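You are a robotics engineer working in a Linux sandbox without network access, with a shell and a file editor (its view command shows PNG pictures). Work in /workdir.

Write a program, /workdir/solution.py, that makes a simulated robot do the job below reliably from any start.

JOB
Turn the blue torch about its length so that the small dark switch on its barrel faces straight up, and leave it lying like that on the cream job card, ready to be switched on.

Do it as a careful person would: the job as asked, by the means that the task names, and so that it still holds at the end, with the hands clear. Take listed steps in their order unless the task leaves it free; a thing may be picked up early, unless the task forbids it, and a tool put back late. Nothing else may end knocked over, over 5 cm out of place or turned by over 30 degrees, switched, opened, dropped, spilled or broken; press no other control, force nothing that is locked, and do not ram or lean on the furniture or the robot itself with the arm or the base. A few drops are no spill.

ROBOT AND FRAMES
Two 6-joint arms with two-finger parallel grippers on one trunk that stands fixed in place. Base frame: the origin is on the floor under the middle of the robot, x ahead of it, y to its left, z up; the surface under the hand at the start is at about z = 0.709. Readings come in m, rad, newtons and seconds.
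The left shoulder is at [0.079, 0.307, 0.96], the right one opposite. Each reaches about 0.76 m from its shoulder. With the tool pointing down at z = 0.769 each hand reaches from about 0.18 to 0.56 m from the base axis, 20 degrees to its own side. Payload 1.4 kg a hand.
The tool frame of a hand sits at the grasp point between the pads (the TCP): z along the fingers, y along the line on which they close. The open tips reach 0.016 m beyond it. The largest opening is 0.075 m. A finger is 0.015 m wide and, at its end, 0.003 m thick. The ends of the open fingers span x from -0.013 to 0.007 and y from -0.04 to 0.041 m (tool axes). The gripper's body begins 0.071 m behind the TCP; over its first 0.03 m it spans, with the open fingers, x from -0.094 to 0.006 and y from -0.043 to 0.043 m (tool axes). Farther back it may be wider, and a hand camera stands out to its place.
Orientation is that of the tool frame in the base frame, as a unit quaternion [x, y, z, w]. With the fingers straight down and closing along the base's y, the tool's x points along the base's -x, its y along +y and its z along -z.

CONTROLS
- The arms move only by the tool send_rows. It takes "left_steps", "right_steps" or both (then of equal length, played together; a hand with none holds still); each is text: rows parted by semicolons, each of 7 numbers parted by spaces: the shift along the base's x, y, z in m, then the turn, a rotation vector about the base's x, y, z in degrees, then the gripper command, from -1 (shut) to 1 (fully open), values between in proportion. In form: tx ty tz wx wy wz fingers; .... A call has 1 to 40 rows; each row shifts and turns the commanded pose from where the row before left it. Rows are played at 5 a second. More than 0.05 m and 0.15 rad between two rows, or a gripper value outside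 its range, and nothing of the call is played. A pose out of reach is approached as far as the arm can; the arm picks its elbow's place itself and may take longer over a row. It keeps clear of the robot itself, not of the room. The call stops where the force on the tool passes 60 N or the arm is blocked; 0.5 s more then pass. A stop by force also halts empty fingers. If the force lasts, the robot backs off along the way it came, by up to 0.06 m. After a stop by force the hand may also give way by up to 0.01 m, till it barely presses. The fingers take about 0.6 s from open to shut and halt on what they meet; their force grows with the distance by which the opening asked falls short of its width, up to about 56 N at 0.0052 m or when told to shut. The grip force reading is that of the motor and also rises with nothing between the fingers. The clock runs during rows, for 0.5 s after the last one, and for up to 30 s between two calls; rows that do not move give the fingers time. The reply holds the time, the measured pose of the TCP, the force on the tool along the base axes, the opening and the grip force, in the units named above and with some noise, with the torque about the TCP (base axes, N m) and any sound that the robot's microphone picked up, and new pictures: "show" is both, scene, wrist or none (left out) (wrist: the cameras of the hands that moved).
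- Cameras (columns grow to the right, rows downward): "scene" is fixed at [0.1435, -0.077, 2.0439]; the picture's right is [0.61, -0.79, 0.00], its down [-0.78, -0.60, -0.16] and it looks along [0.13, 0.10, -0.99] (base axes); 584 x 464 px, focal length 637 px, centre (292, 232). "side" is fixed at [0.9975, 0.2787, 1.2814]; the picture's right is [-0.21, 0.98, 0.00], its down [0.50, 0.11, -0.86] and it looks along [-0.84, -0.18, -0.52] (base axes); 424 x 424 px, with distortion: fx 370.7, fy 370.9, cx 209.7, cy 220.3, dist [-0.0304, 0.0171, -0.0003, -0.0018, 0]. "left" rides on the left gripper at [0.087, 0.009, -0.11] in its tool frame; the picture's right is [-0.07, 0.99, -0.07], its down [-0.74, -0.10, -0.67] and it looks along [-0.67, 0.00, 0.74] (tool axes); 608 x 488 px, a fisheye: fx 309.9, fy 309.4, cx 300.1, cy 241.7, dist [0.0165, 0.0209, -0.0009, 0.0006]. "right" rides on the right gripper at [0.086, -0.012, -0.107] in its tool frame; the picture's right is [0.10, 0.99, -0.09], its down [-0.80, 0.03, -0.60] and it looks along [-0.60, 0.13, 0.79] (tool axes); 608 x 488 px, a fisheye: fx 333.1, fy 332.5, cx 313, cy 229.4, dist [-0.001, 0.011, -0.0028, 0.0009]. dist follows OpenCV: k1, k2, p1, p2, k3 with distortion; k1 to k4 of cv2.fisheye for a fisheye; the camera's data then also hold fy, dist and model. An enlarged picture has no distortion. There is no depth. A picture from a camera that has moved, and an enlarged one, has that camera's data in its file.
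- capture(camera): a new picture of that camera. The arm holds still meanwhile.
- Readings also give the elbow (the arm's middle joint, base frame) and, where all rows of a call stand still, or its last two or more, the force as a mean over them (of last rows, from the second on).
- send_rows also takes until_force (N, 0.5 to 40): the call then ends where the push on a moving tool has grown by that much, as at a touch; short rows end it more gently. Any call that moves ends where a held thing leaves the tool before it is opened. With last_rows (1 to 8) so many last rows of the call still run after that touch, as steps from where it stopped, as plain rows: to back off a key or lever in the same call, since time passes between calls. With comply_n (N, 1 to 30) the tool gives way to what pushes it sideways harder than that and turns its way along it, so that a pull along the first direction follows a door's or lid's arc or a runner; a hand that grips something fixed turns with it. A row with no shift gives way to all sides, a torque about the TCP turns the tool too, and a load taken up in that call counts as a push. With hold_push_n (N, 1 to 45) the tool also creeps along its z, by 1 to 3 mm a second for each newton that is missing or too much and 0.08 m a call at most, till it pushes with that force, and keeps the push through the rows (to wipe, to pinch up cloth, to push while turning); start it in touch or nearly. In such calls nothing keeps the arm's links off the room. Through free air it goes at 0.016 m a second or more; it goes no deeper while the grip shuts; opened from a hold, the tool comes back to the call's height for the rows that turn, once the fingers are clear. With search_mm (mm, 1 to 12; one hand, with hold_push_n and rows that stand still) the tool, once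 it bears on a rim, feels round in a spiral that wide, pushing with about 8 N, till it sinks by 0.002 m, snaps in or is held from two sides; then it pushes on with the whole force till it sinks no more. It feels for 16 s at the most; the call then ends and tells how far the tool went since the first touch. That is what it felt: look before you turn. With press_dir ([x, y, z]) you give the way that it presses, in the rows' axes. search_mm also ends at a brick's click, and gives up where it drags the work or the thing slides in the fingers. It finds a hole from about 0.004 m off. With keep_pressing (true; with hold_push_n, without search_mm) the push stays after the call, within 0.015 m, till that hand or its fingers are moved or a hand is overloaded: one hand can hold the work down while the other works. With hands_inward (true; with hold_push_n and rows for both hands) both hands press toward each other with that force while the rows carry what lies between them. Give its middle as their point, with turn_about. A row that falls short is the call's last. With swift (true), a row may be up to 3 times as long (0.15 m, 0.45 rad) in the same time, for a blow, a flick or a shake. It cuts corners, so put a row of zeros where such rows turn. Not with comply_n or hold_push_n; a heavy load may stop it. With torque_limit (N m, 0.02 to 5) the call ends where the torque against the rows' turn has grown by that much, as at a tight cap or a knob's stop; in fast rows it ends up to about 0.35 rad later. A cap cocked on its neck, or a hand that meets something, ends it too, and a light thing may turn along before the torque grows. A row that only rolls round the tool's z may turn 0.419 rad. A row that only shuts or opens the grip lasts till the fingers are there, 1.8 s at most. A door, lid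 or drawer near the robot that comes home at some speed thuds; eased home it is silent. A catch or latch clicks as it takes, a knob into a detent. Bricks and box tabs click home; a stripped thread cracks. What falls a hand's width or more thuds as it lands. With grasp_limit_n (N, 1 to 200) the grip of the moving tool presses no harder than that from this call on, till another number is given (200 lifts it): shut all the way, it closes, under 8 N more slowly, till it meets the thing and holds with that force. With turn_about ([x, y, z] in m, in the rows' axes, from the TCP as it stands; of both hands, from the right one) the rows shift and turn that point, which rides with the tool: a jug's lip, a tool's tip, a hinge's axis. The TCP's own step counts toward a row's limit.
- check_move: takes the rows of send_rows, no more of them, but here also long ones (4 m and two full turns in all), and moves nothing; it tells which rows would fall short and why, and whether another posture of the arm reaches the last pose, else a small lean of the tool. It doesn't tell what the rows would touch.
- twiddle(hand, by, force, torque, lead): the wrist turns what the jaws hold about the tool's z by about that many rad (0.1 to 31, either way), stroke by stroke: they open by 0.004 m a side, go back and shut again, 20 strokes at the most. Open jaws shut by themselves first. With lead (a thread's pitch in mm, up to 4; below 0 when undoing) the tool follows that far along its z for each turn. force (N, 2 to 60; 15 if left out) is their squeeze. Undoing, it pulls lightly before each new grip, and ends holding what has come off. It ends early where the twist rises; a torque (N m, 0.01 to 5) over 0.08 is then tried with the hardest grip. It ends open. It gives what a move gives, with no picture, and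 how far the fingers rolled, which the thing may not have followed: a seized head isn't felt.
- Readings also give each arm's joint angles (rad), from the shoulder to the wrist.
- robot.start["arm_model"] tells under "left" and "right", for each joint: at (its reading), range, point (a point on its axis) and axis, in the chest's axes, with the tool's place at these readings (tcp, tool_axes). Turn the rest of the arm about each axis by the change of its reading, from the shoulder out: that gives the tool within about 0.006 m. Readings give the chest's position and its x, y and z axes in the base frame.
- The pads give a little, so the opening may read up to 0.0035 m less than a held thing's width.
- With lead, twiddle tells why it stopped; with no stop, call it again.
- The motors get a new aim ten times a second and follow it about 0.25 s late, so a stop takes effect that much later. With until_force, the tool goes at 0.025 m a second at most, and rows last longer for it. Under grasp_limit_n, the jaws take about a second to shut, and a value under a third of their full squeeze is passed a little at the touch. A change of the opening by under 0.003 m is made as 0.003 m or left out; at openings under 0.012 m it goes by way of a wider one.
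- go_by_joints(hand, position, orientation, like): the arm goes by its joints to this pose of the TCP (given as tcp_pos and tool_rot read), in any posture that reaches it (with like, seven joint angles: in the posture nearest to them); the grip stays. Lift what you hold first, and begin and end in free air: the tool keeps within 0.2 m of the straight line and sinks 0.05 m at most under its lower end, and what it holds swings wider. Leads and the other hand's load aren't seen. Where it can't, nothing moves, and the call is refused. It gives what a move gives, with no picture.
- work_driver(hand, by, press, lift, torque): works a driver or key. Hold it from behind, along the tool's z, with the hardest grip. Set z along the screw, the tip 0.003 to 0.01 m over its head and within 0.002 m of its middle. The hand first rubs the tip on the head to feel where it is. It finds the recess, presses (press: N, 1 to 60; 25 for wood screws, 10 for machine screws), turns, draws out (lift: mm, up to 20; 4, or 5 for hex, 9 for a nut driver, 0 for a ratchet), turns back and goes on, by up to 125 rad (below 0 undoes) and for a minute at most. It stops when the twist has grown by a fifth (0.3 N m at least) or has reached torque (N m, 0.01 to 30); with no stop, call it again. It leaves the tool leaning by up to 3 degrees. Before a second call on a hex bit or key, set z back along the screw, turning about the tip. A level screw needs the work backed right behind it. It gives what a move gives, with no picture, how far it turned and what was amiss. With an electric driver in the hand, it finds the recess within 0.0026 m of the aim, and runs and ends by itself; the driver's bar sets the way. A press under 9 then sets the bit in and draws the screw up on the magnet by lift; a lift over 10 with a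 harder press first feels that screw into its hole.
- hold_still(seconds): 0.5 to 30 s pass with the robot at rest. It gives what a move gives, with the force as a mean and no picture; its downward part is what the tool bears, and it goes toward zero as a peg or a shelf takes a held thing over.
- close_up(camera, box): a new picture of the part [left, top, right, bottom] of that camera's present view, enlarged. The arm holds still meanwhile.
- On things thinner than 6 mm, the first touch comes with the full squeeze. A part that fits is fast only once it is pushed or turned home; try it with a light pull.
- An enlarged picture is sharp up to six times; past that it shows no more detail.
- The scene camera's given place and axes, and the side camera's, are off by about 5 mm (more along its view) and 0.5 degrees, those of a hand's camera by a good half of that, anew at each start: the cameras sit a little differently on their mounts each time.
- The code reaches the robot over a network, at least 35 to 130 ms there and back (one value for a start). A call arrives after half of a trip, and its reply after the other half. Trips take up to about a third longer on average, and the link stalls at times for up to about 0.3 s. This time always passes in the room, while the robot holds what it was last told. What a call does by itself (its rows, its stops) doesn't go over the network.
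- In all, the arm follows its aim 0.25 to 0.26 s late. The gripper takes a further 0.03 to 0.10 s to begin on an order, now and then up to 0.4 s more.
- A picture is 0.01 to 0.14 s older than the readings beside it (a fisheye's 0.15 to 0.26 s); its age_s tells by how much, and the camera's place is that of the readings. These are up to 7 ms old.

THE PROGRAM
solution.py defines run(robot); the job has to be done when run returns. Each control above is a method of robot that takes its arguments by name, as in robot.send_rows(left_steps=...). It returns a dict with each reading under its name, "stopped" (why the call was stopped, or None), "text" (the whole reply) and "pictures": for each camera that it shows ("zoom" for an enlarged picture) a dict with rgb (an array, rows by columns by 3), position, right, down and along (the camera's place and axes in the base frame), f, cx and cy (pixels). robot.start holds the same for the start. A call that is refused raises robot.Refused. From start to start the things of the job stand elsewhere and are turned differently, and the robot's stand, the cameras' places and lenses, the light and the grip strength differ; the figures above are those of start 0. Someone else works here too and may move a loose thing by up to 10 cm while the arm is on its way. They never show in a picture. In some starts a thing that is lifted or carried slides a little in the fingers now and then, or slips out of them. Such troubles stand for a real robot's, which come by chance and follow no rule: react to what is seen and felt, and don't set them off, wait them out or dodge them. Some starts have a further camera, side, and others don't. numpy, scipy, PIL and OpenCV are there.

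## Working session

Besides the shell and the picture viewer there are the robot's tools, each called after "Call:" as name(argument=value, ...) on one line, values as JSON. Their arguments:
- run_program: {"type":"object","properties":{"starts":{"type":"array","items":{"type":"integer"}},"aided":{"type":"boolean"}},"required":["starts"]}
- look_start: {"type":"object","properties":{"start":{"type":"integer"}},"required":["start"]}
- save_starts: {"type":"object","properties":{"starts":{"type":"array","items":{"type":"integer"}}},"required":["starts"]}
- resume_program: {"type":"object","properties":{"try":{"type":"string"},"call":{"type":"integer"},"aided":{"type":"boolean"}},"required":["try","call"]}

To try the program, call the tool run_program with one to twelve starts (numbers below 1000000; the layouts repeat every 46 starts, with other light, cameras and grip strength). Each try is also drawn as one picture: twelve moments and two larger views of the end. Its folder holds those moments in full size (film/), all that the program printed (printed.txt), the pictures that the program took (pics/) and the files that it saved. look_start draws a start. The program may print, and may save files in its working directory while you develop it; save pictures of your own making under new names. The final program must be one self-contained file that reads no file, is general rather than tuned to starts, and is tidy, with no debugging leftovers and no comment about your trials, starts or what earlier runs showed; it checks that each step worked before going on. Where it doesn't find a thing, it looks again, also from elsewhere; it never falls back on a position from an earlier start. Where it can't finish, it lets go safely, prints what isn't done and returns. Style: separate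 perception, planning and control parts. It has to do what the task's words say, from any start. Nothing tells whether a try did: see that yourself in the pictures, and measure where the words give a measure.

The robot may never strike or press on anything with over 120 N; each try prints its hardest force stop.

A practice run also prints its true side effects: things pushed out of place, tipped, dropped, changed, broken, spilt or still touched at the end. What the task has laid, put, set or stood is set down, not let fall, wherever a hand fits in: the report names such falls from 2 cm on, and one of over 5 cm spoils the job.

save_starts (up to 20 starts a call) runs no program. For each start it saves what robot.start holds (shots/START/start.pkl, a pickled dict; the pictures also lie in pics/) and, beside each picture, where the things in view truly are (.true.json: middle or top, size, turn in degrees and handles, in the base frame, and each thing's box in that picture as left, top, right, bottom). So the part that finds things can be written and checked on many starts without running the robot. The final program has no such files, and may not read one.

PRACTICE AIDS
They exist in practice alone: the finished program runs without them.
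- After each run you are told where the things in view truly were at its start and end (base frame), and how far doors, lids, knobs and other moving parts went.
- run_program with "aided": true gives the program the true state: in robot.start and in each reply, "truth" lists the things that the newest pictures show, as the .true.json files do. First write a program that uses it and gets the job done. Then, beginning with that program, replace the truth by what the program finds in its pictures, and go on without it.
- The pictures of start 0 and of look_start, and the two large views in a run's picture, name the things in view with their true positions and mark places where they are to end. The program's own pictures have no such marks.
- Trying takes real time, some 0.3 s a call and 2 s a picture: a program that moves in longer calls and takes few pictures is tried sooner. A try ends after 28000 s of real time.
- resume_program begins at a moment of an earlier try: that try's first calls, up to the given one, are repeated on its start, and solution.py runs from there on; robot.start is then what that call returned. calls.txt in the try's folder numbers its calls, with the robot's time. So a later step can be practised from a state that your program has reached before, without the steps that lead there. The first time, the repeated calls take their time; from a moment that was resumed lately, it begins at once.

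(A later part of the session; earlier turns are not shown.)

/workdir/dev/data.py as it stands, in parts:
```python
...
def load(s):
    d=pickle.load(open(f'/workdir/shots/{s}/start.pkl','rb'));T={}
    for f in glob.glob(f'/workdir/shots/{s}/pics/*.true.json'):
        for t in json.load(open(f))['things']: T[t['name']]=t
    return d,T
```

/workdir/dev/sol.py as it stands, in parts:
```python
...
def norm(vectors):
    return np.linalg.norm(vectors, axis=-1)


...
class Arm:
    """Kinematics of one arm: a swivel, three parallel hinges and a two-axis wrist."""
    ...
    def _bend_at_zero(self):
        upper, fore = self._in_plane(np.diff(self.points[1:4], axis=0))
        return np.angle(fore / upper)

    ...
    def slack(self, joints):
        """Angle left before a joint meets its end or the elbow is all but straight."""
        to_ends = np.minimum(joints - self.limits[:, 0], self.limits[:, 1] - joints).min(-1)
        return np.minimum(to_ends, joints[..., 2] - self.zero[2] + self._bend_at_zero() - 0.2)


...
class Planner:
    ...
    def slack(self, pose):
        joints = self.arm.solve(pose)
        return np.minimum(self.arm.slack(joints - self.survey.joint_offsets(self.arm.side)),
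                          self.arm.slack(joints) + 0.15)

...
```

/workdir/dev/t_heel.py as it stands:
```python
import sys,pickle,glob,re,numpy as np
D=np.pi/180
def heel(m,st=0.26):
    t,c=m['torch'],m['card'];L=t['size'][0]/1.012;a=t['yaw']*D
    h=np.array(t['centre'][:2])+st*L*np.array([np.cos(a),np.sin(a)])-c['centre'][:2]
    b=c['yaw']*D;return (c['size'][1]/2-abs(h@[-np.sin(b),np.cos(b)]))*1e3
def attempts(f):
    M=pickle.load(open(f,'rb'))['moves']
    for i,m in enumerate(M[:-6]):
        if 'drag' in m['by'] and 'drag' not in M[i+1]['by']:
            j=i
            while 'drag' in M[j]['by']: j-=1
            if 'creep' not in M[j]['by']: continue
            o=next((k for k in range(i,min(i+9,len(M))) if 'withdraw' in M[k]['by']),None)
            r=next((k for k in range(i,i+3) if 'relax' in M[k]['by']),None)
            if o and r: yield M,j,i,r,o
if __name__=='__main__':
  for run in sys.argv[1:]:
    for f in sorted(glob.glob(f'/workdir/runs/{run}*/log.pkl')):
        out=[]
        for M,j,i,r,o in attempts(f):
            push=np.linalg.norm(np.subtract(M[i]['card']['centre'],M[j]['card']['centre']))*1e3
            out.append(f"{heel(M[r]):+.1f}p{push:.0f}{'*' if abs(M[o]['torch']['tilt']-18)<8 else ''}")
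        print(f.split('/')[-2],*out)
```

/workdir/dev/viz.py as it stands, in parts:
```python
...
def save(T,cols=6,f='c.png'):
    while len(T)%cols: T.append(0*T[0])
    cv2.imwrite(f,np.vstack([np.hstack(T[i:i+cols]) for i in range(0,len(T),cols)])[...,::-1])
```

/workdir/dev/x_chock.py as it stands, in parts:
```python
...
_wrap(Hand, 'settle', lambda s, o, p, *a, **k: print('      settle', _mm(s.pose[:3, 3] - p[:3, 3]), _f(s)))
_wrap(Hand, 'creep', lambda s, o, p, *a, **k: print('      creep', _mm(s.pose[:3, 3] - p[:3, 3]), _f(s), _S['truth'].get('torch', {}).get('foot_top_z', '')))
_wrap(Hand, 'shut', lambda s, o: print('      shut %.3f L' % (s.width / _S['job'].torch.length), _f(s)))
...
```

```bash
cd /workdir/dev && python - <<'E'
from t_heel import *
R=[]
for f in sorted(glob.glob('/workdir/runs/0[23]*/log.pkl')):
    if int(f.split('/')[-2][:3])<25: continue
    for M,j,i,r,o in attempts(f):
        if not M[i].get('card'): break
        m=M[r];c=abs((m['torch']['yaw']-m['card']['yaw']+90)%180-90)
        push=np.linalg.norm(np.subtract(m['card']['centre'],M[j]['card']['centre']))*1e3
        R.append((c,heel(m),push,abs(M[o]['torch']['tilt']-18)<8,m['torch']['foot_top_z'][0]*1e3-M[o]['torch']['foot_top_z'][0]*1e3,int(f.split('/')[-2][:3])))
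R=np.array(R,float);np.save('heel.npy',R)
K=R[(R[:,2]>=2)&(abs(R[:,1]+4)<2.6)]
for lo,hi in ((10,25),(25,30),(30,35),(35,40),(40,44),(44,55)):
    k=K[(K[:,0]>=lo)&(K[:,0]<hi)];print(lo,hi,len(k),k[:,1].mean().round(2),k[:,1].std().round(2)) if len(k) else 0
print(np.histogram(K[:,1],np.arange(-6.5,-1,.5)))
E
grep -n "def \|_OPT\|for " x_chock.py | head -30; ls ../runs | cut -c1-3 | uniq | tr '\n' ' '; ls ../runs | head -40 | tr '\n' ' '
```

```text
10 25 5 -3.18 0.7
30 35 28 -3.72 1.03
35 40 7 -4.19 1.34
40 44 10 -4.14 0.75
44 55 54 -4.17 0.68
(array([ 2,  1,  9, 18, 22, 24, 15,  6,  6,  1]), array([-6.5, -6. , -5.5, -5. , -4.5, -4. , -3.5, -3. , -2.5, -2. , -1.5]))
8:_OPT = dict()
9:def _mm(v): return str(np.round(np.asarray(v) * 1e3, 1))
10:def _dg(v): return str(np.round(np.asarray(v) / DEG, 1))
11:def _note(r):
12:    for t in r.get('truth', []): _S['truth'][t['name']] = t
15:    def __init__(s, robot):
17:        if _OPT.get('noside'): s.start['pictures'] = {k: v for k, v in s.start['pictures'].items() if k != 'side'}
18:    def __getattr__(s, n):
19:        def f(**kw):
22:            ex = [l for l in r['text'].split('\n') if not l.startswith(('left_', 'right_', 'chest', 'clock')) and 'joints allow' not in l]
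26:def _wrap(cls, name, after):
28:    def new(s, *a, **k):
31:def _terr(t):
35:def _v(s, out, camera, picture, joints=None):
42:def _c(s, o, v):
45:def _a(s, o):
48:    for h in s.calibrated: print('  ', h, _dg(V[h]), _mm(V['mount', h][:3]), _dg(V['mount', h][3:]))
52:def _f(s): return f"F {_S['reply'][s.side + '_ft_force']} w {s.width:.4f}"
57:def _logsend(s, aims, **k):
58:    m = dict(side=s.side, q0=s.joints, aim0=s.arm.solve(s.aim), aims=s.arm.solve(np.array(aims)), opening=s.opening, by=[_sys._getframe(i).f_code.co_name for i in (1, 2, 3)])
62:def run(robot):
66:    for v in _S['views']: v['pose'] = v.pop('view').pose
68:    _pk.dump(dict(start=robot.start, views=_S['views'], moves=_S['moves'], values={k: v for k, v in j.survey.values.items() if not isinstance(k, View)}), open('log.pkl', 'wb'))
71:MOST_ROUNDS = min(MOST_ROUNDS, _OPT.get('rounds', 6))
73:def _tilt(): return _S['truth']['torch']['tilt']
74:def _cardt(): T = _S['truth']['job card']; return np.array([*T['centre'][:2], T['yaw'] / 1e3])
75:def _run(robot):
77:    def grasp_at(lean):
80:    def go(pose): hand._follow(hand.planner.joints_for(pose[None]), .04, hand.trim)
81:    def F(): return np.array(_S['reply'][hand.side + '_ft_force'])
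003 004 005 006 007 008 009 010 011 012 013 014 015 016 017 018 019 020 021 022 023 024 025 026 027 028 029 030 031 003_start1 003_start3 004_start21 004_start3 004_start32 005_start21 006_start21 007_start21 008_start0 008_start21 008_start3 009_start3 010_start3 011_start1 011_start20 011_start30 012_start14 012_start20 012_start30 013_start20 013_start30 014_start20 014_start30 015_start14 015_start20 015_start26 015_start30 016_start4 017_start2 017_start5 017_start7 018_start4 019_start0 019_start4 020_start2 020_start7 021_start2 021_start7 022_start0 022_start22 
```

```bash
cd /workdir/dev && n=$(grep -n "can't follow" ../runs/031_start33/printed.txt | head -1 | cut -d: -f1); sed -n "$((n-14)),$((n+2))p" ../runs/031_start33/printed.txt | cut -c1-190; grep -h -B4 "it touched something" ../runs/031*/printed.txt | cut -c1-190;  grep -c "touched some" ../runs/031*/printed.txt; grep -h "Trying again the right arm stopped: stopped" ../runs/031*/printed.txt | cut -c36-140; python - <<'E'
import pickle,numpy as np
from sol import *
np.set_printoptions(precision=3,suppress=True,linewidth=200)
L=pickle.load(open('/workdir/runs/031_start33/log.pkl','rb'));M=L['moves'];arm=Arm(L['start'],'right')
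for m in M[-5:]: print(m['by'],m['pose'][:3,3],m['q1'],arm.slack(m['q1']).round(3),m['width'])
print(arm.limits.T, arm.zero[2]-arm._bend_at_zero())
E
```

```text
      creep [-0.  -0.1  1.5] F [-4.9, -4.4, 0.1] w 0.0286 [0.708, 0.769]
      drag [-3.4 -0.6  2.5] F [3.1, 2.7, 1.5] w 0.0286 tilt 20
      relax F [4.8, 4.2, 0.6] w 0.0286 tilt 20
      v139 right card True [ 0.62  -0.063  0.714] -171.5 | err [ 6.5  0.5 -0.4]
[1664] v139 right torch [ 0.58  -0.033  0.734] yaw -34.2 pitch 3.0 roll -19.3 | err [ 3.9  0.8 -1.9] -1.2 tilt 36  sc 0.75
grasp right pitch 42 lean 0 flip False at 0.46 cost 15.2 open True
[1668] v140 right torch [ 0.579 -0.033  0.734] yaw -34.2 pitch 3.1 roll -19.4 | err [ 3.   1.  -2.4] -1.2 tilt 36  sc 0.78
      settle [-0.3  0.7 -3. ] F [-0.5, -1.0, 0.9] w 0.0426
[1673] v141 right torch [ 0.582 -0.037  0.733] yaw -34.4 pitch 3.3 roll -17.4 | err [ 6.3 -2.5 -2.9] -1.4 tilt 36  sc 0.77
      settle [-0.5  0.8 -0.8] F [-5.0, -2.7, 0.3] w 0.0426
      creep [-0.9 -0.9 -2. ] F [0.2, 1.5, 1.2] w 0.0426 [0.705, 0.768]
      shut 0.179 L F [-1.3, -1.0, 0.2] w 0.0298
      drag [-2.1 -0.7 -0.7] F [-1.1, -0.5, 3.8] w 0.0298 tilt 36
      relax F [-2.1, -1.5, 1.8] w 0.0298 tilt 37
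Trying again the right arm can't follow its path
Trying again the right arm can't follow its path
Trying again the right arm can't follow its path
[629] v48 right torch [ 0.479 -0.08   0.784] yaw 73.9 pitch 2.8 roll 21.6 | err [ 0.1 -3.1 -4.5] -0.1 tilt 0  sc 0.99
grasp right pitch 38 lean 18 flip False at 0.46 cost 6.5 open True
[634] v49 right torch [ 0.479 -0.08   0.783] yaw 73.7 pitch 2.6 roll 20.2 | err [-0.3 -3.  -5.7] -0.3 tilt 0  sc 0.64
   ! send_rows None ['the right forearm leant on something, up to 8 N']
Trying again the right arm stopped: it touched something
../runs/031_start21/printed.txt:0
../runs/031_start33/printed.txt:0
../runs/031_start34/printed.txt:0
../runs/031_start60/printed.txt:0
../runs/031_start68/printed.txt:0
../runs/031_start72/printed.txt:1
 stopped in row 1 (right hand): the held thing left the tool; the commanded pose is now the measured one
 stopped in row 3 (right hand): the held thing left the tool; the commanded pose is now the measured one
 stopped in row 5 (right hand): the held thing left the tool; the commanded pose is now the measured one
 stopped in row 6 (right hand): the held thing left the tool; the commanded pose is now the measured one
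 stopped in row 2 (right hand): the held thing left the tool; the commanded pose is now the measured one
['_follow', 'drag', 'new'] [ 0.582 -0.036  0.732] [0.587 1.556 0.261 1.055 2.196 1.035] -0.179 0.0298
['_follow', 'drag', 'new'] [ 0.582 -0.036  0.732] [0.587 1.566 0.24  1.064 2.195 1.03 ] -0.2 0.0298
['_follow', 'drag', 'new'] [ 0.583 -0.035  0.732] [0.585 1.529 0.317 1.016 2.192 1.025] -0.123 0.0298
['_follow', 'relax', 'new'] [ 0.58  -0.035  0.733] [0.588 1.555 0.258 1.065 2.191 1.025] -0.183 0.0298
['_follow', 'lift_off', 'carry'] [ 0.585 -0.032  0.742] [0.587 1.505 0.332 1.013 2.191 1.025] -0.109 0.0298
[[-2.583 -1.536  0.035 -1.536  0.035 -2.059]
 [ 3.019  2.059  3.054  1.536  3.107  2.059]] 0.2404230088114141
```

```bash
cd /workdir && wc -l src/*.py dev/*.py | tail -60 && cat src/p4_job.py
```

```text
    21 dev/flow.py
    87 dev/hooks.py
    22 dev/kin.py
    18 dev/list.py
    11 dev/mont.py
    32 dev/pnp.py
    16 dev/prof.py
  1598 dev/sol.py
  1536 dev/sol_old.py
    24 dev/stats.py
    15 dev/summ.py
    16 dev/t_asym.py
    16 dev/t_card.py
    23 dev/t_card2.py
    14 dev/t_ch.py
    14 dev/t_dbg.py
    15 dev/t_det.py
    13 dev/t_det2.py
    16 dev/t_drift.py
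    13 dev/t_fall.py
    15 dev/t_far.py
    21 dev/t_find.py
    24 dev/t_fz.py
    17 dev/t_gap.py
    24 dev/t_heel.py
    11 dev/t_id.py
    12 dev/t_id2.py
     7 dev/t_id3.py
     5 dev/t_id4.py
    13 dev/t_k.py
     8 dev/t_lag.py
    15 dev/t_lay.py
    21 dev/t_lean.py
    14 dev/t_lift.py
     8 dev/t_moves.py
    24 dev/t_near.py
    13 dev/t_pick.py
    37 dev/t_plan.py
    10 dev/t_rel.py
    25 dev/t_room.py
    11 dev/t_slide.py
     8 dev/t_sw.py
    14 dev/t_teal.py
    17 dev/t_tune.py
    17 dev/t_views.py
    15 dev/t_whole.py
    12 dev/t_whole2.py
    24 dev/t_zoom.py
    80 dev/tf.py
    50 dev/tune_body.py
    18 dev/viz.py
   105 dev/x_bal.py
   125 dev/x_chock.py
    25 dev/x_id.py
    31 dev/x_id2.py
    48 dev/x_id3.py
    17 dev/x_room.py
   137 dev/x_tune.py
    85 dev/x_two.py
  6606 total
# ======================================================================
# The job
# ======================================================================

SURVEY_VIEWS = 6
MOST_ROUNDS = MOST_CHOCKS + 30
MOST_SETBACKS_IN_A_ROW = 12
CRAMPED_REACH = 0.26
CARD_SLIDE = 0.01
ROLL_TOLERANCE = FLAT / 4
SETTLING_TIME = 20


class Job:
    def __init__(self, robot):
        self.robot = robot
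        arms = {side: Arm(robot.start, side) for side in SIDES}
        self.survey = Survey(arms)
        self.history = History()
        self.hands = {side: Hand(robot, Planner(arm, self.survey, self.history)) for side, arm in arms.items()}
        self.fixed_cameras = [camera for camera in ("scene", "side") if camera in robot.start["pictures"]]
        self.calibrated, self.handicaps = set(), Counter()
        self.hand = self.hands["right"]
        self.torch = self.card = self.overview = None
        self.switch_seen = False

    # ---- looking

    def view(self, camera):
        picture = self.robot.capture(camera=camera)["pictures"][camera]
        view = View(camera, picture, self.hands[camera].joints if camera in SIDES else None)
        view.pose = self.survey.camera_pose(view)
        return view

    def park(self):
        for hand in self.hands.values():
            if abs(hand.joints - hand.planner.lookouts()[0]).max() > 0.1:
                hand.travel(hand.planner.lookouts()[0])

    def look_around(self):
        """Views from the fixed cameras, then from one lookout after another."""
        self.park()
        self.overview = self.view("scene")
        yield self.overview
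        yield from map(self.view, self.fixed_cameras[1:])
        for hand in sorted(self.hands.values(), key=lambda hand: hand.side not in self.calibrated):
            for lookout in hand.planner.lookouts():
                hand.travel(lookout)
                yield from map(self.view, [hand.side, "scene"])
            self.park()

    def first_look(self):
        """Find card, torch and obstacles well enough to choose an arm."""
        self.survey.start_over()
        self.calibrated.clear()
        for count, view in enumerate(self.look_around(), 1):
            self.survey.add(view)
            cameras = {seen.camera for seen in self.survey.views_of("card")}
            if count >= len(self.fixed_cameras) and len(cameras) >= 2 and self.survey.thing("torch"):
                break
        if not (self.survey.thing("card") and self.survey.thing("torch")):
            raise Setback("torch and card were not both found")
        self.adopt_survey()
        self.park()

    def look_again(self):
        torch_seen = card_seen = self.switch_seen = False
        for view in self.look_around():
            torch_seen = self.switch_seen or self.spot_torch(view) or torch_seen
            card_seen = card_seen or self.spot_card(view)
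            if torch_seen and card_seen and (self.switch_seen or not self.switch_up()):
                break
        if not (torch_seen and card_seen):
            raise Setback(f"the {'card' if torch_seen else 'torch'} is not to be seen")
        self.map_obstacles()
        self.park()

    def calibrate(self, hand):
        """Learn where this hand truly is from views of the card in several postures."""
        earlier, good = [hand.joints], 0
        while good < SURVEY_VIEWS and len(earlier) <= 2 * SURVEY_VIEWS:
            card, torch = self.survey.thing("card"), self.survey.thing("torch")
            earlier.append(hand.planner.viewpoint(card, torch, earlier, 0.11 if good else 0.16))
            hand.travel(earlier[-1])
            view = self.view(hand.side)
            useful = self.survey.add(view)
            if view in self.survey.views_of("card"):
                good += 1
            else:
                good += useful / 2
                self.survey.add(self.view("scene"))
        if good < SURVEY_VIEWS / 2:
            raise Setback(f"the {hand.side} hand's camera did not see the card")
        self.calibrated.add(hand.side)
        if len(self.calibrated) == 1:
            self.adopt_survey()
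        else:
            self.look_again()

    def adopt_survey(self):
        self.card = self.survey.thing("card")
        self.note_torch(self.survey.thing("torch"), self.survey.views_of("torch"))
        self.map_obstacles()

    def map_obstacles(self):
        self.overview.pose = self.survey.camera_pose(self.overview)
        obstacles = Obstacles(self.overview, self.card, self.torch)
        for hand in self.hands.values():
            hand.planner.obstacles = obstacles

    def note_torch(self, torch, views):
        """Take a new torch pose. A switch that doesn't show is where it was reckoned to be, or else underneath."""
        evidence = sum(switch_evidence(view, torch) for view in views)
        roll = switch_roll(evidence)
        self.switch_seen = roll is not None
        if roll is None:
            roll = self.torch.roll if self.torch else nearest_rest(np.angle(evidence @ np.exp(1j * ROLLS)))
            if np.interp(wrap(roll), ROLLS, evidence) < -0.3:
                roll = BEST_REST + np.copysign(4 * FLAT, wrap(roll - BEST_REST))
        self.torch = replace(torch, roll=wrap(roll))

    def spot_torch(self, view):
        """Find the lying torch in a view; tells whether it was there."""
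        torch = track_torch(view, self.torch) if view.camera in self.calibrated else None
        torch = torch or find_torch(view, self.survey.bench, self.survey.length)
        if torch:
            eye = view.pose[:3, 3]
            lowest = self.survey.bench + RESTING_HEIGHT * torch.length
            height = np.clip(torch.centre[2], lowest - 0.003, lowest + RIM_HEIGHT)
            centre = eye + (torch.centre - eye) * (height - eye[2]) / (torch.centre[2] - eye[2])
            self.note_torch(torch, [view])
            self.torch = replace(self.torch, centre=centre)
        return torch is not None

    def spot_card(self, view):
        """Find the card in a view; tells whether it was there. Small shifts count as the robot's own doing."""
        corners, whole = find_card(view, self.survey.bench, self.card.size, 0.08)
        found = corners is not None and norm(corners.mean(0) - self.card.centre) < 0.25
        found = found and (whole or view.camera in self.fixed_cameras)
        if found and self.card.margin(corners).min() < -0.012:
            card = replace(Card.between(corners), size=self.card.size)
        else:
            card = track_card(view, self.card) if view.camera in self.calibrated else None
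        if card:
            move = np.append((card.centre - self.card.centre)[:2], wrap(2 * (card.yaw - self.card.yaw)) / 2)
            self.history.card_drift += move * (norm(move[:2]) < 0.025)
            self.card = replace(card, yaw=self.card.yaw + move[2])
        return found or card is not None

    def watch_load(self, hold):
        """Look whether the torch has slid in the fingers or the card has moved; gives the hold as it is now."""
        self.torch = reckoned = Torch.at(self.hand.pose @ np.linalg.inv(hold), self.torch.length)
        self.check_grip()
        view = self.view(self.hand.side)
        end_on = abs(unit(view.pose[:3, 3] - reckoned.centre) @ reckoned.pose()[:3, 0]) > np.cos(15 * DEG)
        if not end_on and (torch := track_torch(view, reckoned, 0.7)):
            self.note_torch(torch, [view])
        if not self.spot_card(view):
            any(self.spot_card(self.view(camera)) for camera in self.fixed_cameras)
        return hold if self.torch.is_near(reckoned, 0.007) else np.linalg.solve(self.torch.pose(), self.hand.pose)

    def on_card(self):
        return self.history.laid_down and self.card.margin(self.torch.axis_points([0.45, 0.7])).min() > 0

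    def switch_up(self):
        return abs(self.torch.roll) < ROLL_TOLERANCE

    def at_best_rest(self):
        centred = self.on_card() and self.card.margin(self.torch.axis_points([0.3])).min() > 0.015
        return centred and abs(self.torch.roll - BEST_REST) < ROLL_TOLERANCE

    # ---- handling

    def use(self, hand):
        if hand is not self.hand:
            self.park()
            self.hand = hand
        if hand.side not in self.calibrated:
            self.calibrate(hand)

    def choose_hand(self):
        """Use the hand with the best grasp. Hands that will work at the card are calibrated while it is bare."""
        def cost(hand):
            grasps = hand.planner.grasps(self.torch, self.card)
            if not grasps:
                return 1000 + hand.planner.reach(self.torch.pose())
            if hand.side in self.calibrated:
                return grasps[0].cost + self.handicaps[hand.side] + (hand is not self.hand)
            return grasps[0].cost + (100 if self.on_card() else 4)

        if not self.calibrated:
            nearest, other = sorted(self.hands.values(), key=lambda hand: hand.planner.reach(self.card.pose()))
            self.use(nearest)
            if nearest.planner.reach(self.card.pose()) < CRAMPED_REACH:
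                self.use(other)
        while (hand := min(self.hands.values(), key=cost)).side not in self.calibrated:
            self.use(hand)
        self.use(hand)

    def choose_grasp(self):
        """The best grasp that passes the robot's own check. Better ones that fail it count against the hand."""
        grasps = self.hand.planner.grasps(self.torch, self.card)
        for grasp in grasps:
            pose = self.torch.level_pose() @ grasp.pose
            if self.hand.can_reach([hover(pose), pose]):
                self.handicaps[self.hand.side] = grasp.cost - grasps[0].cost
                return grasp
        self.handicaps[self.hand.side] += 200
        raise Setback("no grasp on the torch is within reach")

    def choose_placement(self, hold, height):
        for placement in self.hand.planner.placements(hold, self.torch, self.card, 60):
            way = line(self.torch.pose(), shift(z=height) @ placement.pose, 0.03) @ hold
            if self.hand.planner.slack(way).min() > -0.02 and self.hand.can_reach([*way, placement.pose @ hold]):
                return placement, way
        raise Setback("no place for the torch is within reach")

    def hover_over_torch(self):
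        """Gives a grasp once the hand, from just above it, sees the torch lie as the grasp assumes."""
        for _ in range(4):
            grasp, expected = self.choose_grasp(), self.torch
            self.hand.travel(self.hand.planner.joints_for(hover(expected.level_pose() @ grasp.pose)))
            if not self.spot_torch(self.view(self.hand.side)):
                break
            if self.torch.is_near(expected, 0.012):
                return grasp
        raise Setback("the torch is no longer where it was")

    def pick(self):
        """Gives the hand's pose in the frame of the torch that it now holds."""
        hand, grasp, failures = self.hand, self.hover_over_torch(), self.history.failed_grasps
        kind, diameter = (grasp.part, grasp.lean), 2 * grasp.part.radius * self.torch.length
        roomy = hand.planner.lies_open(self.torch, self.card)
        hand.open_to(diameter + (0.012 if roomy and failures[kind] % 2 == 0 else 0.003))
        clear = grasp.depth + diameter / 2
        hand.settle(raised(self.torch.level_pose() @ grasp.pose, clear + 0.012), (0.004, 0.002, 0.004))
        expected = self.torch
        if not self.spot_torch(self.view(hand.side)) or norm(self.torch.centre - expected.centre) > 0.01:
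            raise Setback("the torch is not under the fingers")

        aside = 0.0025 * (0, 1, -1)[failures[kind] % 3]
        pose = raised(self.torch.level_pose() @ grasp.pose @ shift(y=aside), hand.standoff)
        failures[kind] += 1
        hand.settle(raised(pose, clear + 0.002), (0.004, 0.0008, 0.004))
        left = hand.creep(pose, -upward(pose))
        if roomy and left < grasp.depth:
            hand.back_off(left)
        if grasp.depth - left < grasp.part.least_depth:
            raise Setback("the fingers did not get down round the torch")
        hand.shut()
        if not 0.85 < hand.width / diameter < 1.05:
            self.unclasp()
            raise Setback("the fingers did not close on the torch")
        failures[kind] -= 1
        pitch = RESTING_PITCH if self.on_card() else self.torch.pitch
        self.torch = replace(self.torch, pitch=pitch, roll=nearest_rest(self.torch.roll))
        return np.linalg.solve(self.torch.pose(), hand.pose)

    def holding(self):
        return self.hand.opening == 0 and self.hand.width > 0.1 * self.torch.length

    def check_grip(self):
        if not self.holding():
            raise Setback("the torch has left the fingers")

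    def slide_card_back(self):
        """Undo some of the card's drift by sliding the gripped torch, and the card under it, the other way."""
        drift = self.history.card_drift * [1, 1, 0]
        if norm(drift) > CARD_SLIDE:
            self.hand.drag(self.hand.pose, shift(*-CARD_SLIDE * unit(drift)) @ self.hand.pose, np.zeros(3))
            self.hand.relax()

    def carry(self, hold):
        """Bring the torch over its placement; gives the placement and the hold."""
        hand, height = self.hand, CARRY_HEIGHT
        if self.on_card():
            height = TURN_HEIGHT
            self.slide_card_back()
        level = self.survey.bench + RESTING_HEIGHT * self.torch.length + height
        lifted = shift(z=np.clip(level - self.torch.centre[2], 0.01, height)) @ hand.pose
        if self.on_card():
            hand.lift_off()
        hand.settle(lifted, 0.003)
        hold = self.watch_load(hold)
        for _ in range(4):
            placement, way = self.choose_placement(hold, height)
            card, carried = self.card, hold
            for pose in way:
                hand.glide(pose)
                self.check_grip()
            hold = self.watch_load(hold)
            if norm(self.card.landmarks() - card.landmarks()).max() < 0.008 and abs(hold - carried).max() < 0.1:
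                return replace(placement, pose=self.card.pose() @ np.linalg.solve(card.pose(), placement.pose)), hold
        return placement, hold

    def lay(self, placement, hold):
        self.history.rests_in_a_row += 1
        above = shift(z=0.007) @ placement.pose @ hold
        down = self.hand.planner.way_down(above)
        if self.hand.creep(above, -Z) < 0.002 and self.hand.creep(shift(*0.04 * down) @ above, down) < 0.002:
            raise Setback("the torch did not come down on the card")

    def chock(self, placement, hold, level):
        """Stand the torch's heel on the bench beside the card and slide it up against the card's edge."""
        self.history.chocks[self.hand.side, placement.edge] += 1
        self.history.rests_in_a_row = 0
        at_edge = shift(z=level - self.survey.bench) @ placement.pose @ hold
        start, end = shift(*np.outer(self.card.inward(placement.edge), [-CHOCK_RUN_UP, CHOCK_PUSH])) @ at_edge
        self.hand.glide(shift(z=TURN_HEIGHT) @ start)
        self.hand.creep(shift(z=0.001) @ start, -Z)
        self.hand.drag(start, end, apply(np.linalg.inv(hold), HEEL[None] * self.torch.length)[0])

    def put_down(self, hold):
        level = self.torch.centre[2] - RESTING_HEIGHT * self.torch.length
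        placement, hold = self.carry(hold)
        if placement.edge is None:
            self.lay(placement, hold)
        else:
            self.chock(placement, hold, min(level, self.survey.bench + 0.008))
        self.torch = Torch.at(self.hand.pose @ np.linalg.inv(hold), self.torch.length)
        self.unclasp()
        self.withdraw()
        view = self.view(self.hand.side)
        self.spot_card(view)
        if not self.spot_torch(view):
            raise Setback("the torch did not stay where it was put")
        if placement.edge is not None and not self.switch_up():
            self.history.note_topple(self.torch.roll * roll_of(placement.pose) > 0)

    def unclasp(self):
        self.hand.relax()
        self.hand.open_to(self.hand.width + 0.022)

    def withdraw(self):
        """Set down what the hand still holds, and lift it clear with open fingers."""
        hand = self.hand
        if self.holding():
            hand.creep(shift(z=self.survey.bench - hand.pose[2, 3]) @ hand.pose, -Z)
            self.unclasp()
        if hand.opening < FULL_OPENING:
            hand.glide(*hand.planner.way_up(hand.pose))
            hand.open_to(FULL_OPENING)

    def do(self):
        """Gives None when the job is seen to be done, else what is missing."""
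        in_view, setbacks = False, 0
        for _ in range(MOST_ROUNDS):
            try:
                if not self.torch:
                    self.withdraw()
                    self.first_look()
                elif not in_view:
                    self.withdraw()
                    if self.switch_up():
                        self.robot.hold_still(seconds=SETTLING_TIME)
                    self.look_again()
                    if self.on_card() and self.switch_seen and self.switch_up():
                        return None
                if self.on_card() and self.history.spent >= (1 if self.at_best_rest() else 1.2):
                    break
                self.choose_hand()
                self.put_down(self.pick())
                in_view, setbacks = self.on_card() and not self.switch_up(), 0
            except (Setback, self.robot.Refused) as setback:
                print(f"Setback: {setback}.")
                in_view, setbacks = False, setbacks + 1
                if setbacks >= MOST_SETBACKS_IN_A_ROW:
                    break
                if not self.history.laid_down and (not self.calibrated or setbacks % 5 == 0):
                    self.torch = None
        with suppress(Setback, self.robot.Refused):
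            self.withdraw()
            self.park()
        return "the switch does not face straight up" if self.on_card() else "the torch is not lying on the card"


def run(robot):
    problem = Job(robot).do()
    print(f"Not done: {problem}." if problem else "The torch lies on the card with its switch straight up.")
```

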